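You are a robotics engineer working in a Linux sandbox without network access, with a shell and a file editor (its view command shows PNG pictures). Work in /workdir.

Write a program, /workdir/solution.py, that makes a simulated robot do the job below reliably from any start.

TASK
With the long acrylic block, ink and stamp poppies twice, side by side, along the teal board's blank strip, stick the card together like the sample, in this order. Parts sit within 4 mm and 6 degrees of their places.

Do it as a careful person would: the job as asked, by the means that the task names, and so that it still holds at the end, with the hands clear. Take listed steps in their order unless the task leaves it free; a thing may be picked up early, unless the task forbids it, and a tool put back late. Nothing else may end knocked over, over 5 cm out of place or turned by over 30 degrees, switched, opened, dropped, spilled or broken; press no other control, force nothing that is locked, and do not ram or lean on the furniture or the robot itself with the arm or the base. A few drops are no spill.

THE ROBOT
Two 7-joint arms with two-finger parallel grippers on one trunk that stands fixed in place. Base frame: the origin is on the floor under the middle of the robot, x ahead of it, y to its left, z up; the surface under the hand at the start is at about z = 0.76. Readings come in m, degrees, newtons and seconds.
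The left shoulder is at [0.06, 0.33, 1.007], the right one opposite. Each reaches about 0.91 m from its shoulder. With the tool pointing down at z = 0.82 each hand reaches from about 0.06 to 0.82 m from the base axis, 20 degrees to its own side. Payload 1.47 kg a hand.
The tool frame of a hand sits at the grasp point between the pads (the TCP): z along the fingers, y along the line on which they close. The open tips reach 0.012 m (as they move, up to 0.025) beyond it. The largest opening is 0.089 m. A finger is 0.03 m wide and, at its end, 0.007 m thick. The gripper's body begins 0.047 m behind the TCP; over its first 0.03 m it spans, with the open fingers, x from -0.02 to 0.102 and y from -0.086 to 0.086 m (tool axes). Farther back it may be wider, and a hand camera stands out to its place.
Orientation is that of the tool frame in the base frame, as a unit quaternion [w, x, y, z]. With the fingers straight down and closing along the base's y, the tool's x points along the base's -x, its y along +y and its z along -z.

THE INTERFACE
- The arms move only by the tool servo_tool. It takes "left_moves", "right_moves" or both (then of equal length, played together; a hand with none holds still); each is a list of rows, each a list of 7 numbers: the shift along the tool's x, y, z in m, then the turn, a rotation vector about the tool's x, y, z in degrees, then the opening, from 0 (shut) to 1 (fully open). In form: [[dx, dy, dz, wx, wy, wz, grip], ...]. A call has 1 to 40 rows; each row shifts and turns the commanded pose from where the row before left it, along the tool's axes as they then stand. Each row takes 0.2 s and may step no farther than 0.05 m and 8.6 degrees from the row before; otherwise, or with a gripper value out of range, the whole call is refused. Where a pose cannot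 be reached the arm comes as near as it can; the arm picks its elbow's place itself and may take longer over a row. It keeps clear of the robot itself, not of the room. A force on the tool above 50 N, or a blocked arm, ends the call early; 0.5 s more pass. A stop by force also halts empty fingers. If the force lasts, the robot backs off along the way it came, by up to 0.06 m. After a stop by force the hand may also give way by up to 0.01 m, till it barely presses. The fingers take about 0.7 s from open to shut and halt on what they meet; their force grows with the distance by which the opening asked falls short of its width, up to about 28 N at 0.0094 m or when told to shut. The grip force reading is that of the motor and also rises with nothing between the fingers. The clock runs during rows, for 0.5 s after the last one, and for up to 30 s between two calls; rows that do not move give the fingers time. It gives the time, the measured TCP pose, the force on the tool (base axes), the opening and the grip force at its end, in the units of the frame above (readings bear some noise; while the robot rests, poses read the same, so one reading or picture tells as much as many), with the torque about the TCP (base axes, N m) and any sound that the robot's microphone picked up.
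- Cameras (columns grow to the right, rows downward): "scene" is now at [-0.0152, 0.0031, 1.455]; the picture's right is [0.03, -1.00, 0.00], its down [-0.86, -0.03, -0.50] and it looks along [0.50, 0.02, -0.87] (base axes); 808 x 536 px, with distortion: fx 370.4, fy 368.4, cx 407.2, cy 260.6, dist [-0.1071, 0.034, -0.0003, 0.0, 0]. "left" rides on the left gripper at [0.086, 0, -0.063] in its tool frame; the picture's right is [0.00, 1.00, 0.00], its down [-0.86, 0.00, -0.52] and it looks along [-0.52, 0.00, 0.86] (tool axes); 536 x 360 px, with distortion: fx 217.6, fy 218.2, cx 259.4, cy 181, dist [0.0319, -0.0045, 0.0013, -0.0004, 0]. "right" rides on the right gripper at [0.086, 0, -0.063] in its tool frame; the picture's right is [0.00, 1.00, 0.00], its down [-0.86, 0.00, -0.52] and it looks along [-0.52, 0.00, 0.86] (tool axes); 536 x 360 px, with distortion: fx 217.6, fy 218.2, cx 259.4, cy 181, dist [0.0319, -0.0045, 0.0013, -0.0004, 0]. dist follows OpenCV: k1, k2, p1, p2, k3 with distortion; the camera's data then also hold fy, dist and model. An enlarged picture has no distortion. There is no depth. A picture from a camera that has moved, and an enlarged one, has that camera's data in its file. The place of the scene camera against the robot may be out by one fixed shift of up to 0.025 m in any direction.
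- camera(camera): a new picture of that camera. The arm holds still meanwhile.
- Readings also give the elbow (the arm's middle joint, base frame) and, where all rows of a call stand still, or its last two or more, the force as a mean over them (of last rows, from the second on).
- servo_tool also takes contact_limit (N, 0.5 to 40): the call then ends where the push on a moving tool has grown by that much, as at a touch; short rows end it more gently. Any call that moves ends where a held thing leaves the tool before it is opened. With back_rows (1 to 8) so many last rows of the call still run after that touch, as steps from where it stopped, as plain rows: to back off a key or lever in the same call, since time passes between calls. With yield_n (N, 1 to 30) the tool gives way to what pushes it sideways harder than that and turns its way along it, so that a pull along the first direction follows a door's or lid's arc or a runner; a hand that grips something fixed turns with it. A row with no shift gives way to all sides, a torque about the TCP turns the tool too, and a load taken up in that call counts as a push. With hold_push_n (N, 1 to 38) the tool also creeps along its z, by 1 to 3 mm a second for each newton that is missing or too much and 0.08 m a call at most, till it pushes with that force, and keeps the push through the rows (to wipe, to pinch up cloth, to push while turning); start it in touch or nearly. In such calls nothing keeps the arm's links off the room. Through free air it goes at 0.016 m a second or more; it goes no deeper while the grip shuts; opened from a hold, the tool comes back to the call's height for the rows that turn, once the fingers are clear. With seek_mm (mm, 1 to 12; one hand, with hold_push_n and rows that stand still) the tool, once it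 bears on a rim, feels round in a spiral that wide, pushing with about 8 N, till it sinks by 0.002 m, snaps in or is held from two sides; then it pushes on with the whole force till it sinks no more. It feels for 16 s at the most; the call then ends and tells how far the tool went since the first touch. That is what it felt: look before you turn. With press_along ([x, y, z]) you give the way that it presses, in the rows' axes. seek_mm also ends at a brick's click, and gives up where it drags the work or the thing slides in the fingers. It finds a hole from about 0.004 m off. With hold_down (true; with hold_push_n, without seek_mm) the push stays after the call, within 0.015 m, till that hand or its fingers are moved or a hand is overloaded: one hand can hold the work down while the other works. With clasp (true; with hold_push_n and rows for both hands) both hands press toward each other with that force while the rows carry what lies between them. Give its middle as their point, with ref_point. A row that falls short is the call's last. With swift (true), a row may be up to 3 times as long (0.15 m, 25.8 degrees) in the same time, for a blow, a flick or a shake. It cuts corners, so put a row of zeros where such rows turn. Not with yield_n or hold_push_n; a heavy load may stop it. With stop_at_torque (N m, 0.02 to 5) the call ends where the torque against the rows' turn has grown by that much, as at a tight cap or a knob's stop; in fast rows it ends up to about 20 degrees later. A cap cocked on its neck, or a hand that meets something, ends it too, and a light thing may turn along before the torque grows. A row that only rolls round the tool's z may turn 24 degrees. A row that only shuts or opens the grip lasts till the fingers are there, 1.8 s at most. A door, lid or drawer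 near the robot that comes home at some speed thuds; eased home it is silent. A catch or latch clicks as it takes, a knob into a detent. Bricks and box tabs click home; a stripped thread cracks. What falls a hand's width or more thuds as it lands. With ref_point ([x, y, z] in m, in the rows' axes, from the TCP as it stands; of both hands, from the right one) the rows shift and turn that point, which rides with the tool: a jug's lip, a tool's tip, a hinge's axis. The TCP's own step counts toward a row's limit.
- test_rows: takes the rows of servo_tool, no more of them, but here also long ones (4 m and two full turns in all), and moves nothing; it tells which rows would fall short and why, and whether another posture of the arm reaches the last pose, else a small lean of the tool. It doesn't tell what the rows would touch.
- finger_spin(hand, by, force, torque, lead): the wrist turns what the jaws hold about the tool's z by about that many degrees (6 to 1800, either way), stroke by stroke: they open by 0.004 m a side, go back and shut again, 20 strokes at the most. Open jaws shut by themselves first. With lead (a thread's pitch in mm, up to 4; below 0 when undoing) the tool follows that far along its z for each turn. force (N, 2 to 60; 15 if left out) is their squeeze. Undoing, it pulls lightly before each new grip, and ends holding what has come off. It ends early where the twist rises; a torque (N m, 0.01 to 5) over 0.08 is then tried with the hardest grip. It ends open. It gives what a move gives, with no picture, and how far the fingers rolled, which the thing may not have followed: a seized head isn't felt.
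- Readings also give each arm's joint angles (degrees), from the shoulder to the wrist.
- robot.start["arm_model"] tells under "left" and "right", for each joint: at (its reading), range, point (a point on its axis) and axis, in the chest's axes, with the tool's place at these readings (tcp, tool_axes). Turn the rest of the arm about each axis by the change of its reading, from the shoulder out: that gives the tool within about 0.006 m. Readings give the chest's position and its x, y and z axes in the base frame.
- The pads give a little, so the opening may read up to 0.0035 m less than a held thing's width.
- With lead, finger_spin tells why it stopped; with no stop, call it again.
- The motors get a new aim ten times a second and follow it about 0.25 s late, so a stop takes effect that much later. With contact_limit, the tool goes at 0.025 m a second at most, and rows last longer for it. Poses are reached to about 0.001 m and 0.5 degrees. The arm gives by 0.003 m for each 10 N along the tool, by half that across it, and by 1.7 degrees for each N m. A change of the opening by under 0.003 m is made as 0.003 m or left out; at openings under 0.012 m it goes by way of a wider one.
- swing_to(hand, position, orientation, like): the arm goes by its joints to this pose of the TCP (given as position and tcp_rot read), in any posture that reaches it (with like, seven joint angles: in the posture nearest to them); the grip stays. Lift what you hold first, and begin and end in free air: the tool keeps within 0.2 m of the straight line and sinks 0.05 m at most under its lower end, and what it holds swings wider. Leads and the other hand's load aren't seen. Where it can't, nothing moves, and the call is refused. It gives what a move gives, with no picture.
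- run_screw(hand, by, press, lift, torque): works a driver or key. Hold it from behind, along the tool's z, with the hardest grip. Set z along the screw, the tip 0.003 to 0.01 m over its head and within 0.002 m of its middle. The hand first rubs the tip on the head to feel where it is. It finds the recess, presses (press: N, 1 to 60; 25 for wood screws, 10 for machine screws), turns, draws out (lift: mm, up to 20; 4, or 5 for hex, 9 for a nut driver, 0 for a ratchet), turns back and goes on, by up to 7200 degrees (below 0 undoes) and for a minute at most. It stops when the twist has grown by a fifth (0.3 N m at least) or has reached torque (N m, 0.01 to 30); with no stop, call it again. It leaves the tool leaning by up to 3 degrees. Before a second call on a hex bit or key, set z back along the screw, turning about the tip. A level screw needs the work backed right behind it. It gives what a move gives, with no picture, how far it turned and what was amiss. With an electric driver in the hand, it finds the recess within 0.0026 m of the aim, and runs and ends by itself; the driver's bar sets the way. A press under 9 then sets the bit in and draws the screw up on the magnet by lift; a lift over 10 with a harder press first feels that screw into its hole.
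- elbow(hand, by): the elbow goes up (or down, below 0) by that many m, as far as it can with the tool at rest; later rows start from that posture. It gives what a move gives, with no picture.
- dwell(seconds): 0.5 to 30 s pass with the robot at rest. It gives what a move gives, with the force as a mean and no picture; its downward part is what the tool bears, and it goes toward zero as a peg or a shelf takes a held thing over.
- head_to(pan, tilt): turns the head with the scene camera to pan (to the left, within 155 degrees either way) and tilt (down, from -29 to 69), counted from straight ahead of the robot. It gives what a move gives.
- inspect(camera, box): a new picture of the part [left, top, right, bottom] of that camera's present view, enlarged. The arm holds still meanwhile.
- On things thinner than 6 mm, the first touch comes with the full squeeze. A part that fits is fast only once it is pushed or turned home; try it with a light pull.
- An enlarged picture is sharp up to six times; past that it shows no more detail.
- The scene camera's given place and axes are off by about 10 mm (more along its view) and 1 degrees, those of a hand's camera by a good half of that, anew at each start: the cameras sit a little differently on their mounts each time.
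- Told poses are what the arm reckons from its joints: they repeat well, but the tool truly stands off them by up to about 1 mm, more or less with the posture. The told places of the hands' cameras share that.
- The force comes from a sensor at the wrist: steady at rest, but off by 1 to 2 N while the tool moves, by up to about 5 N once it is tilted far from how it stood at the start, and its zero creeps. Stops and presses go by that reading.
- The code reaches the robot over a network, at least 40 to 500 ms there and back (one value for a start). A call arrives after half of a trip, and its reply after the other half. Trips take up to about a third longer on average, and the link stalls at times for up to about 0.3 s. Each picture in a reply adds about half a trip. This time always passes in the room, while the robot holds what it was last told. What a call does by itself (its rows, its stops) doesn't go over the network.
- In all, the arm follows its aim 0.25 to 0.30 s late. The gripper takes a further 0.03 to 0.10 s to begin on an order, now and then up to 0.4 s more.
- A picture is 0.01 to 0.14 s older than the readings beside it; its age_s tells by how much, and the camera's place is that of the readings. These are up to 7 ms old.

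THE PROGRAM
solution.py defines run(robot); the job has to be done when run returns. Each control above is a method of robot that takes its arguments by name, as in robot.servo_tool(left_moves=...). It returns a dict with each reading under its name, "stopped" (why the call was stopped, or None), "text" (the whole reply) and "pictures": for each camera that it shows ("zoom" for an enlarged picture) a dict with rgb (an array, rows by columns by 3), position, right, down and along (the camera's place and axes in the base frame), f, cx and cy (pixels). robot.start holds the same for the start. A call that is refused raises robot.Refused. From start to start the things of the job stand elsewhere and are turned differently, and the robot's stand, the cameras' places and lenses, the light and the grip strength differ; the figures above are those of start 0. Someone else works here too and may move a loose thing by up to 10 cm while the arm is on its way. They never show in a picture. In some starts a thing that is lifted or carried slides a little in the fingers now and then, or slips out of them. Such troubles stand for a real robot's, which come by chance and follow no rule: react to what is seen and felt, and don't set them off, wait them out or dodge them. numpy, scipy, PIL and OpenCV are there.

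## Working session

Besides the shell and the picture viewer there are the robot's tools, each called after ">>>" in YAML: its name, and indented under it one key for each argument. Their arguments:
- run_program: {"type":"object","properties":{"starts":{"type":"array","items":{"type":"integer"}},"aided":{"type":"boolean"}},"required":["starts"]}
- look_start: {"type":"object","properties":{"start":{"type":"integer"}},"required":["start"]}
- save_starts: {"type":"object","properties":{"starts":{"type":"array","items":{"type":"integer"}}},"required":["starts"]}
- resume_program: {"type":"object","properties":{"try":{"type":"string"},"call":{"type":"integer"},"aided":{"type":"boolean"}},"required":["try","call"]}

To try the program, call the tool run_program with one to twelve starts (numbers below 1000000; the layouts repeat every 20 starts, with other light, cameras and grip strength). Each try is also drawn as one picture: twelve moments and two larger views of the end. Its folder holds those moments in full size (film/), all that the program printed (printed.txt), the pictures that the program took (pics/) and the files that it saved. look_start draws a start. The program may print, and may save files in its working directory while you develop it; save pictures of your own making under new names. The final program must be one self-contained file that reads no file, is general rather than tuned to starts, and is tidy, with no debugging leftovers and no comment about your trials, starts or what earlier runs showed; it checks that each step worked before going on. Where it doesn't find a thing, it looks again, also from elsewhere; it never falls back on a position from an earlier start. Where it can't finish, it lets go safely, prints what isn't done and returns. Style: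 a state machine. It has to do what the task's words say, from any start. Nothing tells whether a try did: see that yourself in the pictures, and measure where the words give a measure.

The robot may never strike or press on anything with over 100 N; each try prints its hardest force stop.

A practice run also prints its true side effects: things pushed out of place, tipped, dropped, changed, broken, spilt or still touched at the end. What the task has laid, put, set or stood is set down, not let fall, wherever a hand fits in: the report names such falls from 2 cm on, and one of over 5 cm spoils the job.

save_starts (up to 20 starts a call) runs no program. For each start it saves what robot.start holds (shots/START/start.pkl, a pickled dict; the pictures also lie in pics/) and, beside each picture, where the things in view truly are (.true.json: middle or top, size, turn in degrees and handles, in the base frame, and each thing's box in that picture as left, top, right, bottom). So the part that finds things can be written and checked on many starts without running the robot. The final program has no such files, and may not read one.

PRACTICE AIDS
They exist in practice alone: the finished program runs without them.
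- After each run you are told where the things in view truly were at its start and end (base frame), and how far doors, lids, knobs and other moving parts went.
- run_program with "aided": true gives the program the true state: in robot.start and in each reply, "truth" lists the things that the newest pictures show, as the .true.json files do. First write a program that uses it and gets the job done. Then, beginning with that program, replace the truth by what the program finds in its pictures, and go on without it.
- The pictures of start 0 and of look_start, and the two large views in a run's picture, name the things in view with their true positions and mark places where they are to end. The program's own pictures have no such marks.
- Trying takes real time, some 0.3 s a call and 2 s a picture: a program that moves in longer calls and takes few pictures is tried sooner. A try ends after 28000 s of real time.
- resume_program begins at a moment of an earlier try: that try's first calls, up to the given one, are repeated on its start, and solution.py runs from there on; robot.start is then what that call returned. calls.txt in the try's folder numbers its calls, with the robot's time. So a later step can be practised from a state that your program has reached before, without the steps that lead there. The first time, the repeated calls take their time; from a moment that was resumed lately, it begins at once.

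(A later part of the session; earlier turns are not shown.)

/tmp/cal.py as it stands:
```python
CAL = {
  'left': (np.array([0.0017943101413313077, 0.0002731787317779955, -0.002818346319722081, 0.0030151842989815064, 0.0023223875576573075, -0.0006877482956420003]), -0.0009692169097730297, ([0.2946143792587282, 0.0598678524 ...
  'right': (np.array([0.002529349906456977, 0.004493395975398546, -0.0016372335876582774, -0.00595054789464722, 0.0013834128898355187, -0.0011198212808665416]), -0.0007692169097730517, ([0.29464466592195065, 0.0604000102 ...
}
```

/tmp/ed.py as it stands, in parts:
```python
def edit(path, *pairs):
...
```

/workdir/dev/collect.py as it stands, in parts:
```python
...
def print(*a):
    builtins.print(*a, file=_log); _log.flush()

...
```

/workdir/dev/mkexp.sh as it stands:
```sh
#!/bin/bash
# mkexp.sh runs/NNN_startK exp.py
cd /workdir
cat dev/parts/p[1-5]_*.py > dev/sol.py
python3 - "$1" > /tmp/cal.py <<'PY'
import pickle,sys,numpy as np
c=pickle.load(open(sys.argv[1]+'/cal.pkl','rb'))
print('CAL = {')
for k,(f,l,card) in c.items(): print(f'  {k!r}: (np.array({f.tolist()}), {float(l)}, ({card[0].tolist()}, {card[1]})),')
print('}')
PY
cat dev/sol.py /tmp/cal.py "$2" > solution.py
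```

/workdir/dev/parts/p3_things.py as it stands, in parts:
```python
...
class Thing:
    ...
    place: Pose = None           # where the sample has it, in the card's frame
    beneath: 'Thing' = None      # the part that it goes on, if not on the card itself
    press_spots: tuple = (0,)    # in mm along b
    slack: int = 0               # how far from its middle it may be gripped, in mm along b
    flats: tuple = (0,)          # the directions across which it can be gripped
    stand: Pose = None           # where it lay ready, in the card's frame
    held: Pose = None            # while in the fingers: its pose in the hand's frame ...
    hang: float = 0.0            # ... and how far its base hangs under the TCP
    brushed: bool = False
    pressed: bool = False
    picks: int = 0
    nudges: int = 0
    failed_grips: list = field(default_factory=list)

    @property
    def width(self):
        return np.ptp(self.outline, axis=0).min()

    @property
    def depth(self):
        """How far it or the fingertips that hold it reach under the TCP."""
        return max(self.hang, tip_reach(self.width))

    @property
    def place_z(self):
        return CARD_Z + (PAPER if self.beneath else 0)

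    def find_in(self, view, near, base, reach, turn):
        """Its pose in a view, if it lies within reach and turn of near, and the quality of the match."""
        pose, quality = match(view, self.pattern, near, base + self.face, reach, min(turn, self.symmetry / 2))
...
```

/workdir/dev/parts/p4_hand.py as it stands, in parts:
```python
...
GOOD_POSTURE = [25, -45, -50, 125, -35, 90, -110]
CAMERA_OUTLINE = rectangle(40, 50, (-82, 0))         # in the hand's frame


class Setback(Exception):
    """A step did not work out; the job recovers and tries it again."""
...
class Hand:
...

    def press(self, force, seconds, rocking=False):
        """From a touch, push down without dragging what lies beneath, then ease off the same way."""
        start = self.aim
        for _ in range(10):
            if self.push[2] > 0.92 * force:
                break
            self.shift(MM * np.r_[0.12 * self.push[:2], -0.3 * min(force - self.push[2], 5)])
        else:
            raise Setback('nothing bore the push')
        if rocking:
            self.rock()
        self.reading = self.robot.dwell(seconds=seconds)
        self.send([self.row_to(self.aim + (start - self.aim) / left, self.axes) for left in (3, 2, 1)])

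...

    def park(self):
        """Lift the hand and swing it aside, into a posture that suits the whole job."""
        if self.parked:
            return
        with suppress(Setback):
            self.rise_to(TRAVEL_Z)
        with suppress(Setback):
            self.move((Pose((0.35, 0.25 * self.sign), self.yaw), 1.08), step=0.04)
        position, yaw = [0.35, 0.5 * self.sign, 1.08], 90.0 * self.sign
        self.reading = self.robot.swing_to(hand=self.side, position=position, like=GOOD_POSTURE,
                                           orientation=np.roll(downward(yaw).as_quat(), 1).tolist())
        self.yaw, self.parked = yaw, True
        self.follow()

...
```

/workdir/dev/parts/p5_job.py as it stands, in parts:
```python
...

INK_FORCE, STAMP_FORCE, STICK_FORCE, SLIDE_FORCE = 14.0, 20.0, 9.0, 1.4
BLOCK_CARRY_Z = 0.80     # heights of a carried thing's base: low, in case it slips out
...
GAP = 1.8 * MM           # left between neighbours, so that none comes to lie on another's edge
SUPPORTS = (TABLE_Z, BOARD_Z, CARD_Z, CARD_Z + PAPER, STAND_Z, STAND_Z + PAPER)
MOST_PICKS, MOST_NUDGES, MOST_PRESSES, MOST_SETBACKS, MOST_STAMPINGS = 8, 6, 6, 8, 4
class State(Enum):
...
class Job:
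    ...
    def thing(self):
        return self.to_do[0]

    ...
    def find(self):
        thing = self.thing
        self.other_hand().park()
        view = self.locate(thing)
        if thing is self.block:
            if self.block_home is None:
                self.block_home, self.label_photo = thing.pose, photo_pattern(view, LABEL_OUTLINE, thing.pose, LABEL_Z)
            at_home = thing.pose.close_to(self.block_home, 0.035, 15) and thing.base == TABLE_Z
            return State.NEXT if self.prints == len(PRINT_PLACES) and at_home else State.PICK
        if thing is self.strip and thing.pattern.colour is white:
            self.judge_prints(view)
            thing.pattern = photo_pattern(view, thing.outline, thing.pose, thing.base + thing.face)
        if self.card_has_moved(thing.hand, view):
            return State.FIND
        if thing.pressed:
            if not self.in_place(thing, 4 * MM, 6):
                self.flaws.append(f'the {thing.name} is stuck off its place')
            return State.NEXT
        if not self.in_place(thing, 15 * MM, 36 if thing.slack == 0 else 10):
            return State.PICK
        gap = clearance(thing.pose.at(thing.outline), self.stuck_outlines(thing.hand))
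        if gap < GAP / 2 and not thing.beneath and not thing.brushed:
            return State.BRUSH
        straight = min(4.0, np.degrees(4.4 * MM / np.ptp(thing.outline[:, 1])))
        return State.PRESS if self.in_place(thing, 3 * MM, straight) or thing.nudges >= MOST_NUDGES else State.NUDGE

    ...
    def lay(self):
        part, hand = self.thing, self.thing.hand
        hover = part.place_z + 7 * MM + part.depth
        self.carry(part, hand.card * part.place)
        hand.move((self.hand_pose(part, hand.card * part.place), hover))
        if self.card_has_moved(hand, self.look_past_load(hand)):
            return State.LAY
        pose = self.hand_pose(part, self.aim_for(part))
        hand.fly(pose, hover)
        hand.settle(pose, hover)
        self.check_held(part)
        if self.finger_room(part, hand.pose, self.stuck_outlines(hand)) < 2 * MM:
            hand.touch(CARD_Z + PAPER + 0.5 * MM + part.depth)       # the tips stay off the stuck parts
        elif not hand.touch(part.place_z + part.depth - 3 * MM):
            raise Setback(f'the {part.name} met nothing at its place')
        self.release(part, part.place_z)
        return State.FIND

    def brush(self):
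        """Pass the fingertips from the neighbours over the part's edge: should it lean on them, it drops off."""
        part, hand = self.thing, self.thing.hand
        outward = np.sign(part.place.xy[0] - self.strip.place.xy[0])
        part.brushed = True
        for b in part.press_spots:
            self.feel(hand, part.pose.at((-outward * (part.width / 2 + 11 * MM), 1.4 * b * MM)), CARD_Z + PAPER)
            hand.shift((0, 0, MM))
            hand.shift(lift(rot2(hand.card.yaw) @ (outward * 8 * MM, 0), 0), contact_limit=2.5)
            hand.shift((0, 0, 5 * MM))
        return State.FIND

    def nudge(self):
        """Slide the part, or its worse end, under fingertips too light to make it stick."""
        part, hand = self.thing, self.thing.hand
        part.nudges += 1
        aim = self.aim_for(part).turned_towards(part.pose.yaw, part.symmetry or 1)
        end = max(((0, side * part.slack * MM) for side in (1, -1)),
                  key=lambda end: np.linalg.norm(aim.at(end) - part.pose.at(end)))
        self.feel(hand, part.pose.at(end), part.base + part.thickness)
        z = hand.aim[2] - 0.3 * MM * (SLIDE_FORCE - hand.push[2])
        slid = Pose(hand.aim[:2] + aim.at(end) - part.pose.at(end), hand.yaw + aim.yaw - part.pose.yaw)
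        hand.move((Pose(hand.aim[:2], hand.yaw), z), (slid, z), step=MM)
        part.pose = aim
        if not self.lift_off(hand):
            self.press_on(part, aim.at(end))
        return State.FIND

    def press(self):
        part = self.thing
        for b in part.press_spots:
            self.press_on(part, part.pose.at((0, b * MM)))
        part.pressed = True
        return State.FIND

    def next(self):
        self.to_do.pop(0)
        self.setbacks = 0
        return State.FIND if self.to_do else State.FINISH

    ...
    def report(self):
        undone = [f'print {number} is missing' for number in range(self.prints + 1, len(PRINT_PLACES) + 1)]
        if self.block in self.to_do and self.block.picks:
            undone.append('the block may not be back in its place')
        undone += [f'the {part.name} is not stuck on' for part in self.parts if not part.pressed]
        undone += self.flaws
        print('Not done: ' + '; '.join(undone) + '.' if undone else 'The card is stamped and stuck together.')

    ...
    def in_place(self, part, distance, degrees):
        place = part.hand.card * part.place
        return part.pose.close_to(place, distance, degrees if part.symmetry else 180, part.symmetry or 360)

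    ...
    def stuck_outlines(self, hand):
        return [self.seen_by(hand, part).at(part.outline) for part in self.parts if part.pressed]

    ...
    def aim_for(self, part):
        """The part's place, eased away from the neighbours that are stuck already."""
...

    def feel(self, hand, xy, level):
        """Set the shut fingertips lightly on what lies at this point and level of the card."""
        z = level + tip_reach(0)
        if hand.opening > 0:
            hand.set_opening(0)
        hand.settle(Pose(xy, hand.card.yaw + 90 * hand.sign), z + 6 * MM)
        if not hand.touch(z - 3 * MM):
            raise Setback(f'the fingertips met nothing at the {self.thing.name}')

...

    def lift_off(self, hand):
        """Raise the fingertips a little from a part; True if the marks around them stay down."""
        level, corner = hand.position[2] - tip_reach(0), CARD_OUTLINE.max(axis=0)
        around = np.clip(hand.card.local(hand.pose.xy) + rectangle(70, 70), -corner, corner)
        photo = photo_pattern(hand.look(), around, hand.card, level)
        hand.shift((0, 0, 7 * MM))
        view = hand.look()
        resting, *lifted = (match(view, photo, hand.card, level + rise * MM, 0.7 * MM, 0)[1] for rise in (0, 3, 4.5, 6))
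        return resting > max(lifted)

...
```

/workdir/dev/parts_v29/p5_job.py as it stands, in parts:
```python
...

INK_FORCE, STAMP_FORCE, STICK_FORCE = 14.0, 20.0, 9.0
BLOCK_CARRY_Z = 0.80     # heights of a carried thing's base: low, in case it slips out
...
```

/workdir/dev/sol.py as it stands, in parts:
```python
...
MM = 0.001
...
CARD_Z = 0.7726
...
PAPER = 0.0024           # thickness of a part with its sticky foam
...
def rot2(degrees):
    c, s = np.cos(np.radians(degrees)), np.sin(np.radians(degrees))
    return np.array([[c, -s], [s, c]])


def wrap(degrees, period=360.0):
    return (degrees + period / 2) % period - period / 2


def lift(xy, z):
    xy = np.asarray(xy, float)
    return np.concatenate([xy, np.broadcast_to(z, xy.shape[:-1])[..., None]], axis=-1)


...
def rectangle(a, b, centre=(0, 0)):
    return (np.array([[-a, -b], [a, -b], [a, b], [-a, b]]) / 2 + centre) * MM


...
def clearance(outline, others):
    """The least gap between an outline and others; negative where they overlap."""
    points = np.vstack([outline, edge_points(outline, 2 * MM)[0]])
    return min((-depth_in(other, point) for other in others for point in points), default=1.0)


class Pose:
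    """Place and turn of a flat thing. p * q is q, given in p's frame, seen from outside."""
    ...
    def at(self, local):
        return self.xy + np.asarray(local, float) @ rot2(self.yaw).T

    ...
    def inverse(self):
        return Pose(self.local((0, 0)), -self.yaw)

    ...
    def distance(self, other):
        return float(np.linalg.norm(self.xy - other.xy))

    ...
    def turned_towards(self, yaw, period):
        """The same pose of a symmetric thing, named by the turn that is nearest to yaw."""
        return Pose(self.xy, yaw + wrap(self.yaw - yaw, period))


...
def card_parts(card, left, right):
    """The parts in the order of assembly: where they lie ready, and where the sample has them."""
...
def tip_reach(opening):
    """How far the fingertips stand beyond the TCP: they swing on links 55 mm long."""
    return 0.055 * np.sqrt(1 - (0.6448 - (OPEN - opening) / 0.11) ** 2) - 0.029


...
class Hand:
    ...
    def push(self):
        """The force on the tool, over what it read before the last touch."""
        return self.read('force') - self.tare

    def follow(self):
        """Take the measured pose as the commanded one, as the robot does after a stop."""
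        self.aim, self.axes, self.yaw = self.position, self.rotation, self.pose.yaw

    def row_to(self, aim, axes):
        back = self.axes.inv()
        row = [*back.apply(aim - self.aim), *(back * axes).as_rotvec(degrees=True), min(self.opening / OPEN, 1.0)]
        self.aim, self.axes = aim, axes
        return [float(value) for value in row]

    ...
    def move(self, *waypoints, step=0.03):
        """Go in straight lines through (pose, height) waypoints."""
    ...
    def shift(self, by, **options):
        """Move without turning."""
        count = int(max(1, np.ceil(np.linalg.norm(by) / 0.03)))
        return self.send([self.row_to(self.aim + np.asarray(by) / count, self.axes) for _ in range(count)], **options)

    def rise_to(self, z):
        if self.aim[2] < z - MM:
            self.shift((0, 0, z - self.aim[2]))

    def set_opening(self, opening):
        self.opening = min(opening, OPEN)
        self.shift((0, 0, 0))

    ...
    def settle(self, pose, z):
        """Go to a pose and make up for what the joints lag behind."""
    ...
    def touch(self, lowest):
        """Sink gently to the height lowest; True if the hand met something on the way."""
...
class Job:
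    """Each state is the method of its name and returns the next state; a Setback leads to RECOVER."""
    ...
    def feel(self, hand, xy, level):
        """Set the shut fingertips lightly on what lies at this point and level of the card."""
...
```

```bash
cd /workdir; cat > dev/explib.py <<'EOF'

LAST = {}
def tr(r, w):
    t = [t for t in r.get('truth', []) if w in t['name']]
    if t: LAST[w] = np.array([*(round(v*1000) for v in t[0]['centre']), round(t[0].get('yaw')), round(t[0].get('tilt'))])
    return LAST[w]
out = open('exp.txt', 'w')
def log(*a): print(*a, file=out, flush=True)
def setup(robot):
    job = Job(robot); h = job.left
    h.fix, h.level, card = CAL['left']; h.card = Pose(*card)
    h.yaw = 80; h.follow()
    t = card_parts(h.card, h, h)[4]; job.to_do = [t]
    r = robot.camera(camera='left')
    for w in ('red paper', 'orange paper', 'cream', 'strip'): tr(r, w)
    return job, h
def beside(h, name, d):
    h.rise_to(0.806)
    xy = tr(h.reading, name)[:2] * MM - np.array(d) * 29.5 * MM + (0.001, 0)
    z = CARD_Z + tip_reach(0)
    if h.opening: h.set_opening(0)
    h.move((Pose(xy, 90), 0.806)); h.settle(Pose(xy, 90), z + 4 * MM)
    if h.touch(z + 0.7 * MM): log('   landed', h.position)
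def strength(h, name, d, most=16, step=0.4):
    d = np.array(d, float); p0 = tr(h.reading, name) - tr(h.reading, 'cream')
    beside(h, name, d); F = []
    h.shift(lift(d * 1.5 * MM, 0))
    for k in range(16):
        h.shift(lift(d * step * MM, 0)); F.append(round(float(-h.push[:2] @ d), 1))
        moved = tr(h.reading, name) - tr(h.reading, 'cream') - p0
        if F[-1] > most or moved[:2] @ d >= 3 or F[-1] < max(F) - 2.5: break
    h.shift(lift(-d * 4 * MM, 0)); h.shift((0, 0, 0.008))
    log('   side', F, 'moved', tr(h.reading, name) - tr(h.reading, 'cream') - p0, 'card', tr(h.reading, 'cream'))
def press(job, h, name, force, seconds, rocking=False):
    xy = tr(h.reading, name)[:2] * MM
    h.move((Pose(xy, 90), 0.806)); job.feel(h, xy, CARD_Z + PAPER); peak = []
    send = h.send
    def s2(rows, **k):
        r = send(rows, **k); peak.append(round(float(h.push[2]), 1)); return r
    h.send = s2; h.press(force, seconds, rocking); del h.send
    h.shift((0, 0, 7 * MM)); s = tr(h.reading, name); cling = s[2] > 776
    log('press', force, seconds, 'rock' if rocking else '', peak, 'CLING' if cling else '', s)
    return cling
EOF
cat dev/explib.py > dev/exp12.py; cat >> dev/exp12.py <<'EOF'
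def run(robot):
    job, h = setup(robot)
    beside(h, 'orange paper', (0, 1)); h.move((Pose(h.aim[:2] + (0, 0.055), 90), h.aim[2]), step=0.003); h.shift((0, -0.003, 0)); h.shift((0, 0, 0.01))
    log(tr(h.reading, 'orange paper'), tr(h.reading, 'red paper'))
    for force, seconds, rocking, most in ((3, 1, 0, 3), (4, 1, 0, 3), (5, 1, 0, 3), (6, 1, 0, 16), (9, 1, 0, 16), (9, 1, 0, 16), (9, 1, 0, 16), (9, 1, 1, 16), (9, 1, 0, 16), (20, 3, 0, 16)):
        while press(job, h, 'red paper', force, seconds, rocking):
            press(job, h, 'red paper', 9, 0.5, True)
        strength(h, 'red paper', (0, -1), most)
EOF
dev/mkexp.sh runs/040_start12 dev/exp12.py
```

```text
(no output)
```

>>> resume_program:
  try: "044_start12"
  call: 488
  aided: true

```text
start 12: the program ran to its end; ended at 1271 s after 382 calls; force stops 0; side effects: none; picture: runs/050_start12/film.png
truly, at the start (base frame, m): long acrylic block middle [0.533, -0.257, 0.772], turned 44.0 degrees; blank strip middle [0.287, -0.112, 0.78], turned -90.0 degrees; red dotted border middle [0.365, -0.112, 0.78], turned -90.0 degrees; red dotted border middle [0.407, -0.112, 0.78], turned -90.0 degrees; green banner middle [0.403, 0.22, 0.78], turned -90.0 degrees; red paper poppy middle [0.343, 0.258, 0.78], turned -90.0 degrees; orange paper poppy middle [0.343, 0.186, 0.78], turned -90.0 degrees; black poppy centre middle [0.279, 0.258, 0.781], turned -90.0 degrees; black poppy centre middle [0.279, 0.186, 0.781], turned -90.0 degrees; sample card easel middle [0.404, 0.06, 0.831], turned -90.0 degrees; teal layout board middle [0.335, 0.06, 0.769], turned -90.0 degrees; cream card base middle [0.295, 0.06, 0.772], turned -90.0 degrees; black ink pad middle [0.332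, -0.272, 0.769], turned -8.0 degrees; dragonfly cling stamp middle [0.645, 0.255, 0.767], turned -79.0 degrees; grid paper middle [0.634, 0.104, 0.763], its own corners [[0.495, 0.321, 0.763], [0.494, -0.111, 0.763], [0.773, -0.112, 0.763], [0.774, 0.32, 0.763]], 100% lying open; poppy field cling stamp middle [0.533, -0.257, 0.762], turned -136.0 degrees
truly, at the end (base frame, m): long acrylic block middle [0.533, -0.257, 0.772], turned 44.0 degrees; blank strip middle [0.309, 0.029, 0.775], turned -81.0 degrees; red dotted border middle [0.274, 0.025, 0.775], turned -82.0 degrees; red dotted border middle [0.344, 0.035, 0.775], turned -81.0 degrees; red paper poppy middle [0.251, 0.047, 0.774], turned -83.0 degrees; orange paper poppy middle [0.256, 0.024, 0.775], turned -83.0 degrees; black poppy centre middle [0.278, 0.255, 0.781], turned -90.0 degrees; black poppy centre middle [0.278, 0.183, 0.781], turned -90.0 degrees; cream card base middle [0.295, 0.027, 0.773], turned -83.0 degrees; teal layout board middle [0.334, 0.057, 0.769], turned -90.0 degrees; sample card easel middle [0.411, 0.074, 0.831], turned -79.0 degrees; stamp cleaner spray trigger middle [0.498, -0.62, 0.94], turned to -0.0 degrees (shut 0.0, open 20.0); stamp cleaner spray middle [0.525, -0.635, 0.872], turned -30.0 degrees; black ink pad middle [0.332, -0.269, 0.769], turned -6.0 degrees; stamp scrub pad middle [0.545, -0.5, 0.767], turned -93.0 degrees; grid paper middle [0.634, 0.104, 0.763], its own corners [[0.495, 0.321, 0.763], [0.494, -0.111, 0.763], [0.773, -0.112, 0.763], [0.774, 0.32, 0.763]], 100% lying open
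truly, parts that move: stamp cleaner spray trigger turns from 0 (shut) to 20 (open) degrees: -0 at the start, -0 to -0 on the way, -0 at the end
```

```bash
cd /workdir; cat $(ls -d runs/* | tail -1)/exp.txt
```

```text
[256  62 774 -90   0] [254  86 774 -90   0]
press 3 1  [2.4, 2.5, 2.4, 2.5, 2.6, 3.3, 0.4]  [254  86 774 -90   0]
   side [0.2, 0.2, 0.1, 0.1, 0.1, 0.1, 0.8, 1.1, 3.0, 2.9, 2.8, 5.1] moved [-1 -1  0  0  0] card [295  60 772 -90   0]
press 4 1  [2.8, 2.9, 5.8, 0.7]  [254  85 774 -90   0]
   side [0.3, 0.3, 0.2, 1.9, 2.6, 3.7] moved [-1  0  0  0  0] card [295  60 772 -90   0]
press 5 1  [2.6, 4.6, 4.5, 4.6, 4.6, 3.9, 6.7, 0.7]  [254  85 774 -90   0]
   side [0.0, 0.2, 0.1, 1.1, 1.5, 2.9, 2.9, 2.9, 5.9] moved [0 0 0 0 0] card [295  60 772 -90   0]
press 6 1  [2.6, 5.5, 5.4, 6.5, 0.3]  [254  85 774 -90   0]
   side [0.2, 0.7, 0.9, 2.9, 2.8, 2.8, 5.9, 4.6, 5.5, 6.9, 7.1, 7.8, 6.9, 7.4, 7.2, 8.8] moved [0 0 0 0 0] card [295  57 772 -90   0]
press 9 1  [2.5, 8.1, 8.2, 6.4, 10.2, 0.4] CLING [254  82 780 -90   4]
press 9 0.5 rock [3.1, 8.6, 5.2, 0.8]  [253  78 774 -90   1]
press 9 1  [2.8, 8.2, 6.8, 9.5, 1.0]  [253  78 774 -90   1]
   side [0.2, 0.2, 0.0, 0.1, 0.2, 0.1, 0.1, 0.3, 0.1, 0.1, 0.2, 0.2, 0.3, 0.2, 0.3, 0.3] moved [1 0 0 0 0] card [294  48 773 -90   1]
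press 9 1  [4.5, 7.6, 7.5, 10.2, 0.6]  [254  73 774 -90   1]
   side [-0.3, -0.2, -0.1, -0.2, 0.1, 0.0, 0.1, -0.1, -0.3, -0.1, -0.1, -0.1, -0.1, -0.2, -0.1, -0.2] moved [0 0 0 0 0] card [294  43 773 -90   1]
press 9 1  [2.4, 8.1, 7.6, 8.8, 0.8]  [253  69 774 -90   1]
   side [0.0, 0.0, 0.0, 0.2, 0.1, 0.2, 0.1, 0.3, 0.3, 0.4, 0.3, 0.3, 0.2, 0.3, 0.4, 0.2] moved [ 0 -1  0  0  0] card [294  39 773 -89   1]
press 9 1 rock [2.5, 8.8, 5.3, 0.7]  [252  62 774 -89   1]
   side [0.1, 0.1, 0.1, 0.1, 0.0, 0.1, -0.1, -0.2, -0.1, -0.1, 0.0, 0.0, 0.0, 0.2, 0.3, 0.4] moved [-1 -1  0  0  0] card [294  35 773 -87   1]
press 9 1  [2.6, 7.5, 6.5, 9.0, 0.4]  [252  58 774 -87   1]
   side [0.0, -0.2, -0.2, 0.4, 0.2, 0.3, 0.1, 0.1, 0.1, 0.2, 0.2, 0.2, 0.0, 0.1, 0.1, 0.2] moved [ 0 -2  0  0  0] card [294  31 773 -85   1]
press 20 3  [2.7, 8.4, 9.7, 14.8, 17.7, 19.6, 1.1]  [252  52 774 -85   1]
   landed [0.2533     0.0814     0.79856922]
   side [-0.2, -0.2, -0.2, -0.2, -0.1, -0.2, 0.0, -0.1, -0.2, -0.1, -0.1, -0.1, 0.0, 0.2, 0.1, 0.2] moved [-1 -2  0  0  0] card [295  27 773 -83   1]
```

```bash
cd /workdir; cat dev/explib.py > dev/exp13.py; cat >> dev/exp13.py <<'EOF'
def run(robot):
    job, h = setup(robot); rng = np.random.default_rng(1); z = CARD_Z + PAPER + tip_reach(0)
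    h.set_opening(0)
    def once(name, depth, slide, side):
        xy = tr(h.reading, name)[:2] * MM + rng.uniform(-1, 1, 2) * MM
        h.move((Pose(xy, 90), z + 3 * MM)); h.touch(z - 3 * MM)
        h.send([h.row_to(h.aim - (0, 0, depth * MM / 2), h.axes) for _ in range(2)] + [h.row_to(h.aim, h.axes)] * 2); f = np.round(h.push, 1); g = ''
        if slide:
            h.send([h.row_to(h.aim + (0, side * slide * MM / 3, (depth - 0.6) * MM / 3), h.axes) for _ in range(3)]); g = np.round(h.push, 1)
            h.shift((0, 0, 4.6 * MM))
        else: h.shift((0, 0, (4 + depth) * MM))
        s = tr(h.reading, name); return s[2] > 775, f, g, s
    for label, depth, slide, n in (('light', 1.2, 0, 24), ('hard', 2.6, 0, 24), ('hard+slide', 2.6, 4, 24)):
        F = []
        for k in range(n):
            name = ('red paper', 'orange paper')[k % 2]
            cl, f, g, s = once(name, depth, slide, (1, 1, -1, -1)[k % 4]); F.append((float(f[2]), *([float(g[1]), float(g[2])] if slide else [])))
            if cl:
                log(label, k, 'CLING', f, g, s, tr(h.reading, 'cream'))
                for j in range(4):
                    h.touch(z - 3 * MM); h.shift((0, 0, -0.6 * MM)); G = []
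                    for q in range(4): h.shift((0, (-1) ** j * MM, 0)); G.append(np.round(h.push[1:], 1).tolist())
                    h.shift((0, 0, 4.6 * MM)); s = tr(h.reading, name); log('   wipe', G, s, tr(h.reading, 'cream'))
                    if s[2] <= 775: break
        log(label, F, tr(h.reading, 'red paper'), tr(h.reading, 'orange paper'), tr(h.reading, 'cream'))
EOF
dev/mkexp.sh runs/040_start12 dev/exp13.py
```

```text
(no output)
```

>>> resume_program:
  try: "044_start12"
  call: 488
  aided: true

```text
start 12: the program ran to its end; ended at 1300 s after 361 calls; force stops 0; side effects: none; picture: runs/051_start12/film.png
truly, at the start (base frame, m): long acrylic block middle [0.533, -0.257, 0.772], turned 44.0 degrees; blank strip middle [0.287, -0.112, 0.78], turned -90.0 degrees; red dotted border middle [0.365, -0.112, 0.78], turned -90.0 degrees; red dotted border middle [0.407, -0.112, 0.78], turned -90.0 degrees; green banner middle [0.403, 0.22, 0.78], turned -90.0 degrees; red paper poppy middle [0.343, 0.258, 0.78], turned -90.0 degrees; orange paper poppy middle [0.343, 0.186, 0.78], turned -90.0 degrees; black poppy centre middle [0.279, 0.258, 0.781], turned -90.0 degrees; black poppy centre middle [0.279, 0.186, 0.781], turned -90.0 degrees; sample card easel middle [0.404, 0.06, 0.831], turned -90.0 degrees; teal layout board middle [0.335, 0.06, 0.769], turned -90.0 degrees; cream card base middle [0.295, 0.06, 0.772], turned -90.0 degrees; black ink pad middle [0.332, -0.272, 0.769], turned -8.0 degrees; dragonfly cling stamp middle [0.645, 0.255, 0.767], turned -79.0 degrees; grid paper middle [0.634, 0.104, 0.763], its own corners [[0.495, 0.321, 0.763], [0.494, -0.111, 0.763], [0.773, -0.112, 0.763],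 [0.774, 0.32, 0.763]], 100% lying open; poppy field cling stamp middle [0.533, -0.257, 0.762], turned -136.0 degrees
truly, at the end (base frame, m): long acrylic block middle [0.533, -0.257, 0.772], turned 44.0 degrees; blank strip middle [0.309, 0.06, 0.774], turned -89.0 degrees; red dotted border middle [0.274, 0.06, 0.774], turned -90.0 degrees; red dotted border middle [0.344, 0.061, 0.774], turned -89.0 degrees; green banner middle [0.403, 0.22, 0.78], turned -90.0 degrees; red paper poppy middle [0.254, 0.041, 0.774], turned -78.0 degrees; orange paper poppy middle [0.256, 0.01, 0.774], turned -91.0 degrees; black poppy centre middle [0.279, 0.258, 0.781], turned -90.0 degrees; black poppy centre middle [0.279, 0.186, 0.781], turned -90.0 degrees; cream card base middle [0.295, 0.06, 0.772], turned -90.0 degrees; teal layout board middle [0.335, 0.06, 0.769], turned -90.0 degrees; sample card easel middle [0.411, 0.076, 0.831], turned -80.0 degrees; stamp cleaner spray trigger middle [0.498, -0.62, 0.94], turned to -0.0 degrees (shut 0.0, open 20.0); black ink pad middle [0.332, -0.269, 0.769], turned -6.0 degrees; stamp cleaner spray middle [0.525, -0.635, 0.872], turned -30.0 degrees; stamp scrub pad middle [0.545, -0.5, 0.767], turned -93.0 degrees
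truly, parts that move: stamp cleaner spray trigger turns from 0 (shut) to 20 (open) degrees: -0 at the start, -0 to -0 on the way, -0 at the end
```

```bash
cd /workdir; cat $(ls -d runs/* | tail -1)/exp.txt
```

```text
light 1 CLING [-0.5  0.2  3.1]  [256   9 777 -91   2] [295  60 774 -90   2]
   wipe [[-1.0, 2.6], [-1.7, 2.9], [-1.6, 2.8], [-1.8, 3.1]] [256   9 774 -91   0] [295  60 772 -90   0]
light 13 CLING [-0.3  1.   2.5]  [256   9 777 -91   2] [295  60 774 -90   2]
   wipe [[-1.5, 2.6], [-1.7, 3.1], [-1.6, 2.9], [-1.9, 3.2]] [256   9 774 -91   0] [295  60 772 -90   0]
light 14 CLING [-0.4  0.5  2.3]  [254  42 778 -78   2] [295  60 774 -90   2]
   wipe [[-0.1, 2.8], [-1.8, 2.8], [-1.7, 3.2], [-1.8, 3.1]] [254  42 774 -78   0] [295  60 772 -90   0]
light 23 CLING [0.1 0.  2.3]  [256   9 777 -91   2] [294  60 774 -90   2]
   wipe [[-1.0, 2.6], [-1.4, 2.9], [-1.3, 2.7], [-2.7, 2.5]] [256   9 774 -91   0] [295  60 772 -90   0]
light [(2.5,), (3.1,), (2.8,), (2.6,), (2.6,), (2.5,), (3.5,), (2.3,), (2.5,), (2.5,), (2.3,), (2.4,), (3.3,), (2.5,), (2.3,), (2.7,), (2.4,), (2.7,), (2.7,), (2.6,), (3.0,), (2.8,), (2.7,), (2.3,)] [254  42 774 -78   0] [256   9 774 -91   0] [295  60 772 -90   0]
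hard 21 CLING [-2.1  2.5  7.3]  [256   9 777 -91   2] [295  60 774 -90   2]
   wipe [[-1.7, 3.1], [-1.6, 3.2], [-1.5, 3.3], [-1.9, 3.2]] [257   9 774 -91   0] [295  60 772 -90   0]
hard [(4.5,), (5.6,), (4.4,), (5.1,), (4.9,), (6.6,), (7.8,), (4.6,), (4.7,), (7.9,), (4.9,), (4.9,), (4.0,), (4.9,), (7.3,), (5.0,), (4.8,), (5.0,), (7.3,), (7.7,), (5.3,), (7.3,), (8.0,), (4.0,)] [254  42 774 -78   0] [256   9 774 -91   0] [295  60 772 -90   0]
hard+slide [(4.4, -1.7, 2.6), (6.9, -1.3, 2.2), (7.2, 1.6, 3.0), (5.0, 1.8, 3.1), (4.8, -1.9, 3.0), (5.3, -1.6, 2.7), (8.1, 1.8, 3.0), (5.2, 1.3, 3.1), (8.2, -2.1, 2.6), (5.8, 0.3, 3.5), (4.6, 2.5, 3.9), (4.9, 1.7, 2.6), (8.2, -1.6, 2.6), (4.4, -1.6, 2.2), (5.1, 0.4, 2.5), (5.1, 0.8, 1.0), (3.3, -1.5, 2.6), (4.8, -1.2, 2.2), (4.6, 2.6, 4.5), (8.0, 1.1, 2.5), (7.7, -1.6, 2.4), (5.2, -1.5, 1.7), (4.8, 1.4, 2.3), (4.2, 2.2, 3.3)] [254  41 774 -78   0] [256  10 774 -91   0] [295  60 772 -90   0]
```

```bash
cd /workdir; for r in 035_start0 036_start0 037_start0; do echo == $r; cut -c1-190 runs/$r/exp.txt | head -30; done; grep -h "see .* poppy (" runs/040_start*/log.txt | grep "base 778.8" | sed 's/.*card//' | head -40 | tr '\n' ' '
```

```text
== 035_start0
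lean 0 0.3 True gap 24.8 gf 0.1 z-base 25.8 F [-0.6, 0.4, 1.1] halfw -23.1 [36.4, 4.7, 15.6, 143.2, -2.0, 32.3, -36.7]
lean 10 9.6 True gap 24.8 gf 0.1 z-base 28.1 F [0.2, 0.1, 0.9] halfw 14.6 [34.9, 0.8, 16.0, 150.1, 15.4, 22.3, -52.8]
lean 20 20.0 True gap 24.8 gf 0.1 z-base 29.6 F [-0.1, 0.0, 0.4] halfw 15.0 [36.8, -1.1, 14.9, 153.7, 48.1, 16.8, -83.2]
lean 30 30.1 True gap 24.8 gf 0.1 z-base 30.1 F [0.1, 0.0, 0.8] halfw 15.1 [37.5, -1.7, 11.9, 154.0, 79.1, 19.9, -115.1]
lean 40 39.8 True gap 24.8 gf 0.0 z-base 29.8 F [0.0, 0.7, 1.2] halfw 15.3 [35.0, -1.6, 8.5, 155.3, 96.9, 28.0, -136.7]
lean 50 50.0 True gap 24.8 gf 0.3 z-base 28.2 F [0.1, 0.4, 0.7] halfw 15.0 [30.8, 0.4, 4.4, 157.3, 104.7, 40.3, -151.3]
lean 60 60.1 True gap 24.8 gf 0.1 z-base 26.3 F [0.4, 0.2, 0.9] halfw 15.3 [26.5, 5.3, 0.5, 158.6, 107.3, 53.9, -162.2]
lean 68 68.1 True gap 24.8 gf 0.0 z-base 24.0 F [0.1, 0.3, 0.7] halfw 15.4 [22.7, 11.7, -2.1, 158.2, 106.4, 65.3, -169.4]
pinch 30 gap 36.8 gf 0.0 z-base 29.4 F [-0.3, 0.7, 1.3]
   close gap 21.2 gf 0.3 z-base 30.1 F [-0.1, -0.7, 1.6]
   up gap 20.8 gf 0.2 z-base 35.1 F [-0.3, -0.1, -0.1] [(304, 102, 776, -90.0, 0)]
pinch 45 gap 36.8 gf 0.1 z-base 28.4 F [0.1, 0.5, 0.5]
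   close gap 21.2 gf 1.0 z-base 29.0 F [-0.2, -0.2, 0.5]
   up gap 20.8 gf 0.1 z-base 34.6 F [-0.2, -0.1, -0.5] [(304, 102, 776, -90.0, 0)]
pinch 60 gap 37.2 gf 0.0 z-base 26.0 F [-0.2, 0.5, 1.0]
   close gap 22.4 gf 1.8 z-base 26.3 F [-0.2, 0.2, 0.7]
   up gap 22.4 gf 1.9 z-base 31.9 F [0.0, 0.1, -0.1] [(304, 102, 782, -90.0, 3)]
pinch 45 gap 37.2 gf 0.3 z-base 28.7 F [0.3, 0.5, 1.0]
   close gap 21.2 gf 0.9 z-base 29.2 F [0.2, -0.1, 1.8]
   up gap 21.2 gf 0.2 z-base 34.6 F [-0.2, 0.1, 0.1] [(304, 102, 776, -90.0, 0)]
pinch 20 gap 37.2 gf 0.1 z-base 28.9 F [0.1, 0.6, 1.2]
   close gap 22.0 gf 1.6 z-base 29.6 F [0.3, 0.4, 1.2]
   up gap 20.8 gf 0.0 z-base 35.1 F [0.1, 0.3, -0.3] [(304, 102, 776, -90.0, 0)]
== 036_start0
pinch 0 24.5 gap 36.8 gf 0.1 z-base 25.3 F [-0.4, -0.1, 1.0]
   close gap 25.2 gf 0.4 z-base 26.1 F [0.0, -0.2, -0.2]
   up gap 25.2 gf 0.2 z-base 32.2 F [0.0, -0.1, 0.0] [(305, 103, 782, -89.0, 0)]
pinch 0 24.5 gap 37.2 gf 0.0 z-base 25.2 F [0.0, 0.0, 1.4]
   close gap 25.2 gf 2.2 z-base 26.1 F [-1.2, -0.1, 2.4]
   up gap 25.2 gf 2.4 z-base 31.0 F [0.0, 0.0, -0.2] [(305, 103, 781, -89.0, 0)]
pinch 0 24 gap 36.8 gf 0.1 z-base 25.2 F [-0.4, 0.3, 1.0]
   setback stopped in row 1 (left hand): the held t gap 24.1 gf 0.3 z-base 27.6 F [0.4, 0.1, 1.3]
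pinch 10 21.3 gap 37.2 gf 0.0 z-base 27.4 F [-0.5, 0.5, 1.2]
   setback stopped in row 1 (left hand): the held t gap 21.6 gf 0.1 z-base 29.9 F [-0.2, 0.0, 0.0]
pinch 20 21.3 gap 37.6 gf 1.0 z-base 28.8 F [-0.1, 0.5, 1.3]
   setback stopped in row 1 (left hand): the held t gap 21.2 gf 0.2 z-base 31.8 F [-0.1, 0.1, 1.0]
pinch 30 21.3 gap 37.2 gf 0.0 z-base 29.1 F [0.1, 0.9, 1.3]
   close gap 17.2 gf 1.3 z-base 31.8 F [-1.9, 3.4, 8.3]
   setback stopped in row 1 (left hand): the held t gap 20.8 gf 0.1 z-base 36.0 F [0.2, 0.3, -0.2]
pinch 45 21.3 gap 36.8 gf 0.2 z-base 28.6 F [0.0, 0.3, 0.5]
   close gap 25.2 gf 17.6 z-base 29.2 F [0.0, -0.1, 0.2]
   up gap 25.2 gf 18.3 z-base 34.8 F [-0.3, 0.3, -0.2] [(305, 103, 782, -88.0, 0)]
pinch 60 21.3 gap 36.8 gf 0.3 z-base 25.9 F [-0.1, 0.4, 0.8]
   close gap 23.1 gf 15.6 z-base 26.5 F [-0.1, 1.4, 1.1]
   setback stopped in row 1 (left hand): the held t gap 21.6 gf 0.0 z-base 31.7 F [-0.3, 0.1, 0.0]
pinch 10 24 gap 37.6 gf 0.2 z-base 27.5 F [-0.3, 0.3, 1.2]
   close gap 24.4 gf 0.0 z-base 28.4 F [0.0, -0.2, 0.0]
   up gap 24.4 gf 0.1 z-base 33.6 F [0.2, 0.0, -0.1] [(305, 95, 776, -90.0, 0)]
pinch 20 24 gap 37.6 gf 0.1 z-base 28.9 F [0.0, 0.6, 1.1]
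   close gap 24.1 gf 0.4 z-base 29.8 F [0.0, 0.2, 0.7]
   up gap 23.7 gf 0.1 z-base 34.6 F [-0.1, -0.2, 0.2] [(305, 95, 776, -90.0, 0)]
pinch 30 24 gap 37.6 gf 0.0 z-base 29.4 F [-0.6, 0.7, 1.3]
   close gap 24.4 gf 1.7 z-base 29.9 F [-0.6, -0.6, 0.8]
   up gap 23.7 gf 0.0 z-base 35.9 F [-0.6, 0.0, 0.1] [(305, 95, 776, -90.0, 0)]
== 037_start0
orange paper gap 24.1 gf 18.9 tip -3.1 Fz -0.2
0.3 0.5: gap 24.1 gf 0.1 tip 0.2 Fz 0.5 | up gap 24.1 gf 0.1 tip 8.1 Fz 0.1[(305, 20, 776, -88.0, 0)]
0.5 0.5:  | setback gap 24.1 gf 1.4 tip -0.0 Fz 1.1
0.7 0.5: gap 24.1 gf 1.9 tip 0.3 Fz 1.2 | up gap 22.7 gf 0.0 tip 7.9 Fz 0.0[(305, 21, 776, -89.0, 0)]
0.9 0.5: gap 24.1 gf 2.1 tip 0.2 Fz 1.4 | up gap 24.1 gf 2.9 tip 7.9 Fz -0.2[(304, 21, 784, -89.0, 0)]
1.2 0.5: gap 24.1 gf 3.2 tip 0.3 Fz 1.5 | up gap 24.1 gf 2.5 tip 7.8 Fz -0.2[(304, 20, 784, -89.0, 0)]
2 0.5:  | setback gap 22.4 gf 0.1 tip 2.3 Fz 1.4
4 0.5: gap 24.1 gf 17.1 tip 0.3 Fz 0.1 | setback gap 20.0 gf 0.2 tip 8.0 Fz -0.5
4 0: gap 24.1 gf 17.6 tip 0.1 Fz 2.9 | up gap 24.1 gf 17.0 tip 7.6 Fz -0.1[(301, 40, 783, -90.0, 0)]
4 0.5: gap 24.1 gf 17.6 tip 0.4 Fz 0.5 | setback gap 20.4 gf 0.0 tip 8.1 Fz 0.2
0.5 0.5: gap 24.4 gf 0.1 tip -0.1 Fz 1.2 | up gap 24.4 gf 0.0 tip 8.2 Fz -0.1[(301, 40, 776, -90.0, 0)]
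0.6 0.5: gap 24.1 gf 0.2 tip -0.1 Fz 1.0 | up gap 24.1 gf 0.0 tip 7.8 Fz -0.1[(301, 40, 776, -90.0, 0)]
0.7 0.5: gap 24.1 gf 0.2 tip 0.2 Fz 0.1 | up gap 24.1 gf 0.1 tip 7.8 Fz -0.2[(301, 40, 776, -90.0, 0)]
banner gap 20.0 gf 18.0 tip -2.7 Fz 2.2
0.3 0.5: gap 20.0 gf 0.2 tip -0.0 Fz 0.9 | up gap 20.0 gf 0.0 tip 8.3 Fz 0.1[(303, 86, 776, -90.0, 0)]
0.5 0.5: gap 20.0 gf 0.3 tip -0.1 Fz 0.7 | up gap 20.0 gf 0.2 tip 8.8 Fz -0.1[(303, 86, 776, -91.0, 0)]
0.7 0.5: gap 20.0 gf 1.4 tip 0.2 Fz 0.3 | up gap 20.0 gf 1.4 tip 8.1 Fz -0.1[(302, 86, 784, -91.0, 0)]
0.9 0.5: gap 18.9 gf 0.0 tip 3.1 Fz 2.9 | up gap 19.2 gf 0.1 tip 10.3 Fz 0.2[(307, 86, 777, -91.0, 1)]
1.2 0.5: gap 19.2 gf 0.2 tip 2.2 Fz 2.4 | up gap 19.2 gf 0.1 tip 9.4 Fz 0.0[(312, 86, 777, -91.0, 1)]
2 0.5: gap 17.9 gf 0.5 tip 2.6 Fz 4.1 | up gap 17.9 gf 0.0 tip 9.5 Fz 0.3[(305, 86, 777, -91.0, 1)]
4 0.5: gap 16.0 gf 0.5 tip 3.1 Fz 4.8 | up gap 16.0 gf 0.1 tip 9.2 Fz -0.3[(311, 86, 777, -91.0, 1)]
4 0: gap 15.6 gf 0.0 tip 3.2 Fz 5.3 | up gap 15.6 gf 0.1 tip 8.8 Fz 0.1[(317, 86, 777, -91.0, 1)]
4 0.5: gap 15.6 gf 0.1 tip 3.2 Fz 4.6 | up gap 15.6 gf 0.0 tip 9.8 Fz 0.0[(319, 87, 777, -92.0, 1)]
0.5 0.5: gap 19.6 gf 0.1 tip 1.6 Fz 0.5 | up gap 19.6 gf 0.1 tip 9.1 Fz 0.2[(325, 86, 777, -91.0, 1)]
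0.6 0.5: gap 19.6 gf 0.0 tip 2.3 Fz 2.4 | up gap 19.6 gf 0.0 tip 9.4 Fz 0.0[(325, 87, 777, -92.0, 1)]
0.7 0.5: gap 18.9 gf 0.1 tip 2.6 Fz 3.8 | up gap 18.9 gf 0.0 tip 9.1 Fz 0.0[(319, 86, 777, -91.0, 1)]
 (45.4,126.3,-0.8)  (44.7,126.8,0.2)  (45.6,198.8,-0.7)  (45.0,198.2,0.1)  (46.5,127.2,0.4)  (46.5,126.8,-0.1)  (45.3,199.2,0.0)  (44.7,198.6,0.5)  (47.3,126.6,-1.0)  (46.9,127.0,1.4)  (47.8,198.9,-0.8)  (47.7,198.5,0.2)  (48.9,126.3,-1.2)  (49.3,126.3,-0.4)  (51.0,196.9,-0.8)  (50.2,196.9,-0.2)  (47.7,125.8,-0.4)  (48.1,125.5,-0.9)  (46.9,198.6,0.0)  (48.4,198.3,-0.9)  (47.1,125.6,-0.4)  (47.5,125.5,0.6)  (45.0,198.8,-0.7)  (45.9,198.8,-0.6)  (48.3,126.2,0.0)  (47.3,126.2,0.9)  (47.1,197.7,0.0)  (46.3,197.5,0.8) 
```

```bash
cd /workdir; cp -r dev/parts dev/parts_v44; cd dev/parts; cat ../ed.py; PYTHONPATH=.. python3 - <<'EOF'
from ed import edit
edit('p4_hand.py',
 (("    def press(self, force, seconds, rocking=False):", "    def park(self):"),
'''    def press(self, force, seconds, rest=0.0):
        """From a touch, push down without dragging what lies beneath; then ease off to rest below the touch."""
        end = self.aim - (0, 0, rest)
        for _ in range(10):
            if self.push[2] > 0.92 * force:
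                break
            self.shift(MM * np.r_[0.12 * self.push[:2], -0.3 * min(force - self.push[2], 5)])
        else:
            raise Setback('nothing bore the push')
        self.reading = self.robot.dwell(seconds=seconds)
        self.send([self.row_to(self.aim + (end - self.aim) / left, self.axes) for left in (3, 2, 1)])

'''),
 ("CAMERA_OUTLINE = rectangle(40, 50, (-82, 0))         # in the hand's frame\n",
  "CAMERA_OUTLINE = rectangle(40, 50, (-82, 0))         # in the hand's frame\nTIPS_OUTLINE = rectangle(14, 30)                     # the shut fingertips, closing along a\n"))
edit('p5_job.py',
 ("INK_FORCE, STAMP_FORCE, STICK_FORCE, SLIDE_FORCE = 14.0, 20.0, 9.0, 1.4", "INK_FORCE, STAMP_FORCE, STICK_FORCE = 14.0, 20.0, 9.0"),
 ("SUPPORTS = (", "WIPE = 5 * MM            # the fingertips slide this far over a pressed part\nSUPPORTS = ("),
 ("""        if thing.pressed:
            if not self.in_place(thing, 4 * MM, 6):
""", """        if thing.pressed_at and thing.pose.distance(thing.hand.card * thing.pressed_at) < WIPE / 2:
            thing.stuck = True                       # it did not go along with the fingertips
            if not self.in_place(thing, 4 * MM, 6):
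"""),
 ("hand.touch(CARD_Z + PAPER + 0.5 * MM + part.depth)       # the tips stay off the stuck parts",
  "hand.touch(CARD_Z + PAPER + MM + part.depth)             # the tips stay off the stuck parts"),
 (("    def brush(self):", "    def next(self):"),
'''    def brush(self):
        """Pass the fingertips from the neighbours over the part's edge: should it lean on them, it drops off."""
        part = self.thing
        outward = np.sign(part.place.xy[0] - self.strip.place.xy[0])
        upright = Pose(part.pose.xy, part.hand.card.yaw + (wrap(part.pose.yaw - part.hand.card.yaw, 180) if part.slack else 0))
        part.brushed = True
        for b in part.ends:
            start = np.array((-outward * (part.width / 2 + 11 * MM), b))
            self.sweep(part.hand, upright.at(start), upright.at(start + (outward * 8 * MM, 0)), CARD_Z + PAPER + 1.2 * MM)
        return State.FIND

    def nudge(self):
        """Push the part to its place with the side of the fingertips, from where it stands out most."""
        part, hand = self.thing, self.thing.hand
        part.nudges += 1
        aim = self.aim_for(part)
        off = aim.inverse() * part.pose.turned_towards(aim.yaw, part.symmetry or 1)
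        reach = part.outline.max(axis=0) + TIPS_OUTLINE.max(axis=0)
        neighbours = [] if part.beneath else self.stuck_outlines(hand)
        pushes = [(off.at((0, b)), np.array((1, 0))) for b in part.ends] + [(off.xy, np.array((0, 1)))]
        for point, axis in sorted(pushes, key=lambda push: -abs(push[0] @ push[1])):
            error, side = abs(point @ axis), axis * np.sign(point @ axis)
            start, end = point + side * (reach + 3 * MM), point + side * (reach - error)
            if error > MM and clearance(aim.at(start + TIPS_OUTLINE), neighbours) > MM:
                self.sweep(hand, aim.at(start), aim.at(end), part.base + 0.8 * MM)
                part.pose = Pose((part.pose.xy + aim.xy) / 2, part.pose.yaw)
                return State.FIND
        return State.PRESS

    def press(self):
        part = self.thing
        for b in part.press_spots:
            self.press_on(part, part.pose.at((0, b * MM)))
        part.pressed_at = part.hand.card.inverse() * part.pose
        return State.FIND

'''),
 ("for part in self.parts if not part.pressed]\n        undone", "for part in self.parts if not part.stuck]\n        undone"),
 ("for part in self.parts if part.pressed]", "for part in self.parts if part.stuck]"),
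 (("    def feel(self, hand, xy, level):", "    def lift_off(self, hand):"),
'''    def poise(self, hand, xy):
        """Bring the shut fingertips over a point of the card, just clear of the parts, without swinging the camera round."""
        if hand.opening > 0:
            hand.set_opening(0)
        pose = Pose(xy, hand.card.yaw + 90).turned_towards(hand.yaw, 180)
        z = self.thing.base + self.thing.thickness + 6 * MM + tip_reach(0)
        hand.rise_to(z)
        hand.settle(pose, z)

    def sweep(self, hand, start, end, level):
        """Move the shut fingertips gently from start to end at this level, unless something is in their way."""
        self.poise(hand, start)
        if not hand.touch(level + tip_reach(0)):
            hand.shift(lift(end - start, 0), contact_limit=3.0)
            hand.shift(lift(2 * MM * (start - end) / np.linalg.norm(start - end), 0))

    def press_on(self, part, xy):
        """Press a point of a part on. Sliding the fingertips frees them, should the glue have caught them."""
        hand = part.hand
        for _ in range(MOST_PRESSES):
            self.poise(hand, xy)
            if not hand.touch(part.base + part.thickness + tip_reach(0) - 3 * MM):
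                raise Setback(f'the fingertips met nothing at the {part.name}')
            hand.press(STICK_FORCE, 1.0, rest=0.6 * MM)
            hand.move((Pose(hand.aim[:2] + rot2(hand.card.yaw) @ (0, WIPE), hand.yaw), hand.aim[2]), step=1.3 * MM)
            if self.lift_off(hand):
                return
        raise Setback(f'the {part.name} clings to the fingers')

'''))
edit('p3_things.py',
 ("    brushed: bool = False\n    pressed: bool = False\n", "    pressed_at: Pose = None      # where it was pressed on, in the card's frame\n    stuck: bool = False\n    brushed: bool = False\n"),
 ("    @property\n    def place_z(self):", '''    @property
    def ends(self):
        """Where along b the fingertips can push its ends sideways."""
        b = max(self.outline[:, 1].max() - 22 * MM, 0)
        return {b, -b}

    @property
    def place_z(self):'''))
EOF
grep -n "pressed\|\.feel\|rock" p*.py ../wrap.py ../resume_parts.py; cat ../resume_parts.py ../mkres.sh
```

```text
def edit(path, *pairs):
    s = open(path).read()
    for old, new in pairs:
        if isinstance(old, tuple):
            a = s.index(old[0]); b = s.index(old[1], a + 1); s = s[:a] + new + s[b:]
        else:
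            assert s.count(old) == 1, (s.count(old), old)
            s = s.replace(old, new)
    open(path, 'w').write(s)
p3_things.py:76:    pressed_at: Pose = None      # where it was pressed on, in the card's frame
p5_job.py:9:WIPE = 5 * MM            # the fingertips slide this far over a pressed part
p5_job.py:112:        if thing.pressed_at and thing.pose.distance(thing.hand.card * thing.pressed_at) < WIPE / 2:
p5_job.py:246:        part.pressed_at = part.hand.card.inverse() * part.pose
../wrap.py:57:def _p(h, force, seconds, rocking=False):
../wrap.py:62:    try: _press(h, force, seconds, rocking)
../wrap.py:97:        o = [j.seen_by(t.hand, p).at(p.outline) for p in j.parts if p.pressed and p is not t and p is not t.beneath and not p.beneath]
../wrap.py:98:        _L(f'   LAID {t.name} pressed {t.pressed} err {(t.hand.card*t.place).inverse()*t.pose} gap {clearance(t.pose.at(t.outline), o)*1000:.1f}')
../resume_parts.py:11:    s = j.strip; s.pose, s.base, s.pressed = j.right.card * s.place * spot(*STRIP_ERR), CARD_Z, True

# ---- resume at the lower border with forced errors
ERRS = {'lower border': (2.6, 0, 0), 'upper border': (3, 3, 2.5), 'orange poppy': (3, 0, 0), 'red poppy': (-1, 3, 12), 'banner': (-2, 4, -3),
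        "orange poppy's centre": (4, 1, 0), "red poppy's centre": (-2, -4, 0)}
def _survey(j):
    for h in (j.left, j.right):
        h.fix, h.level, card = CAL[h.side]; h.card = Pose(*card); h.yaw = 90 * h.sign; h.follow()
    j.left.parked = True
    j.parts = card_parts(j.right.card, j.left, j.right); j.strip = j.parts[0]
    for p in j.parts: p.pose = p.hand.card * p.stand
    s = j.strip; s.pose, s.base, s.pressed = j.right.card * s.place * spot(*STRIP_ERR), CARD_Z, True
    j.block = Thing('acrylic block', j.right, label_pattern(), BLOCK_OUTLINE, 360, Pose(), TABLE_Z)
    j.to_do = j.parts[1:]; j.prints = 2; j.calibrated = True
    return State.FIND
Job.survey = _survey
_aim = Job.aim_for
Job.aim_for = lambda j, p: _aim(j, p) * spot(*ERRS[p.name]) if p.held is not None else _aim(j, p)
#!/bin/bash
# mkres.sh runs/NNN_startK file.py : program + logger + overrides; prints the call to resume at
cd /workdir; dev/mkexp.sh $1 /dev/null; cat dev/wrap.py >> solution.py
echo "STRIP_ERR = $(grep 'LAID strip pressed True' $1/log.txt | sed 's/.*err //; s/ gap.*//')" >> solution.py
cat $2 >> solution.py; grep "^NEXT strip" $1/log.txt
```

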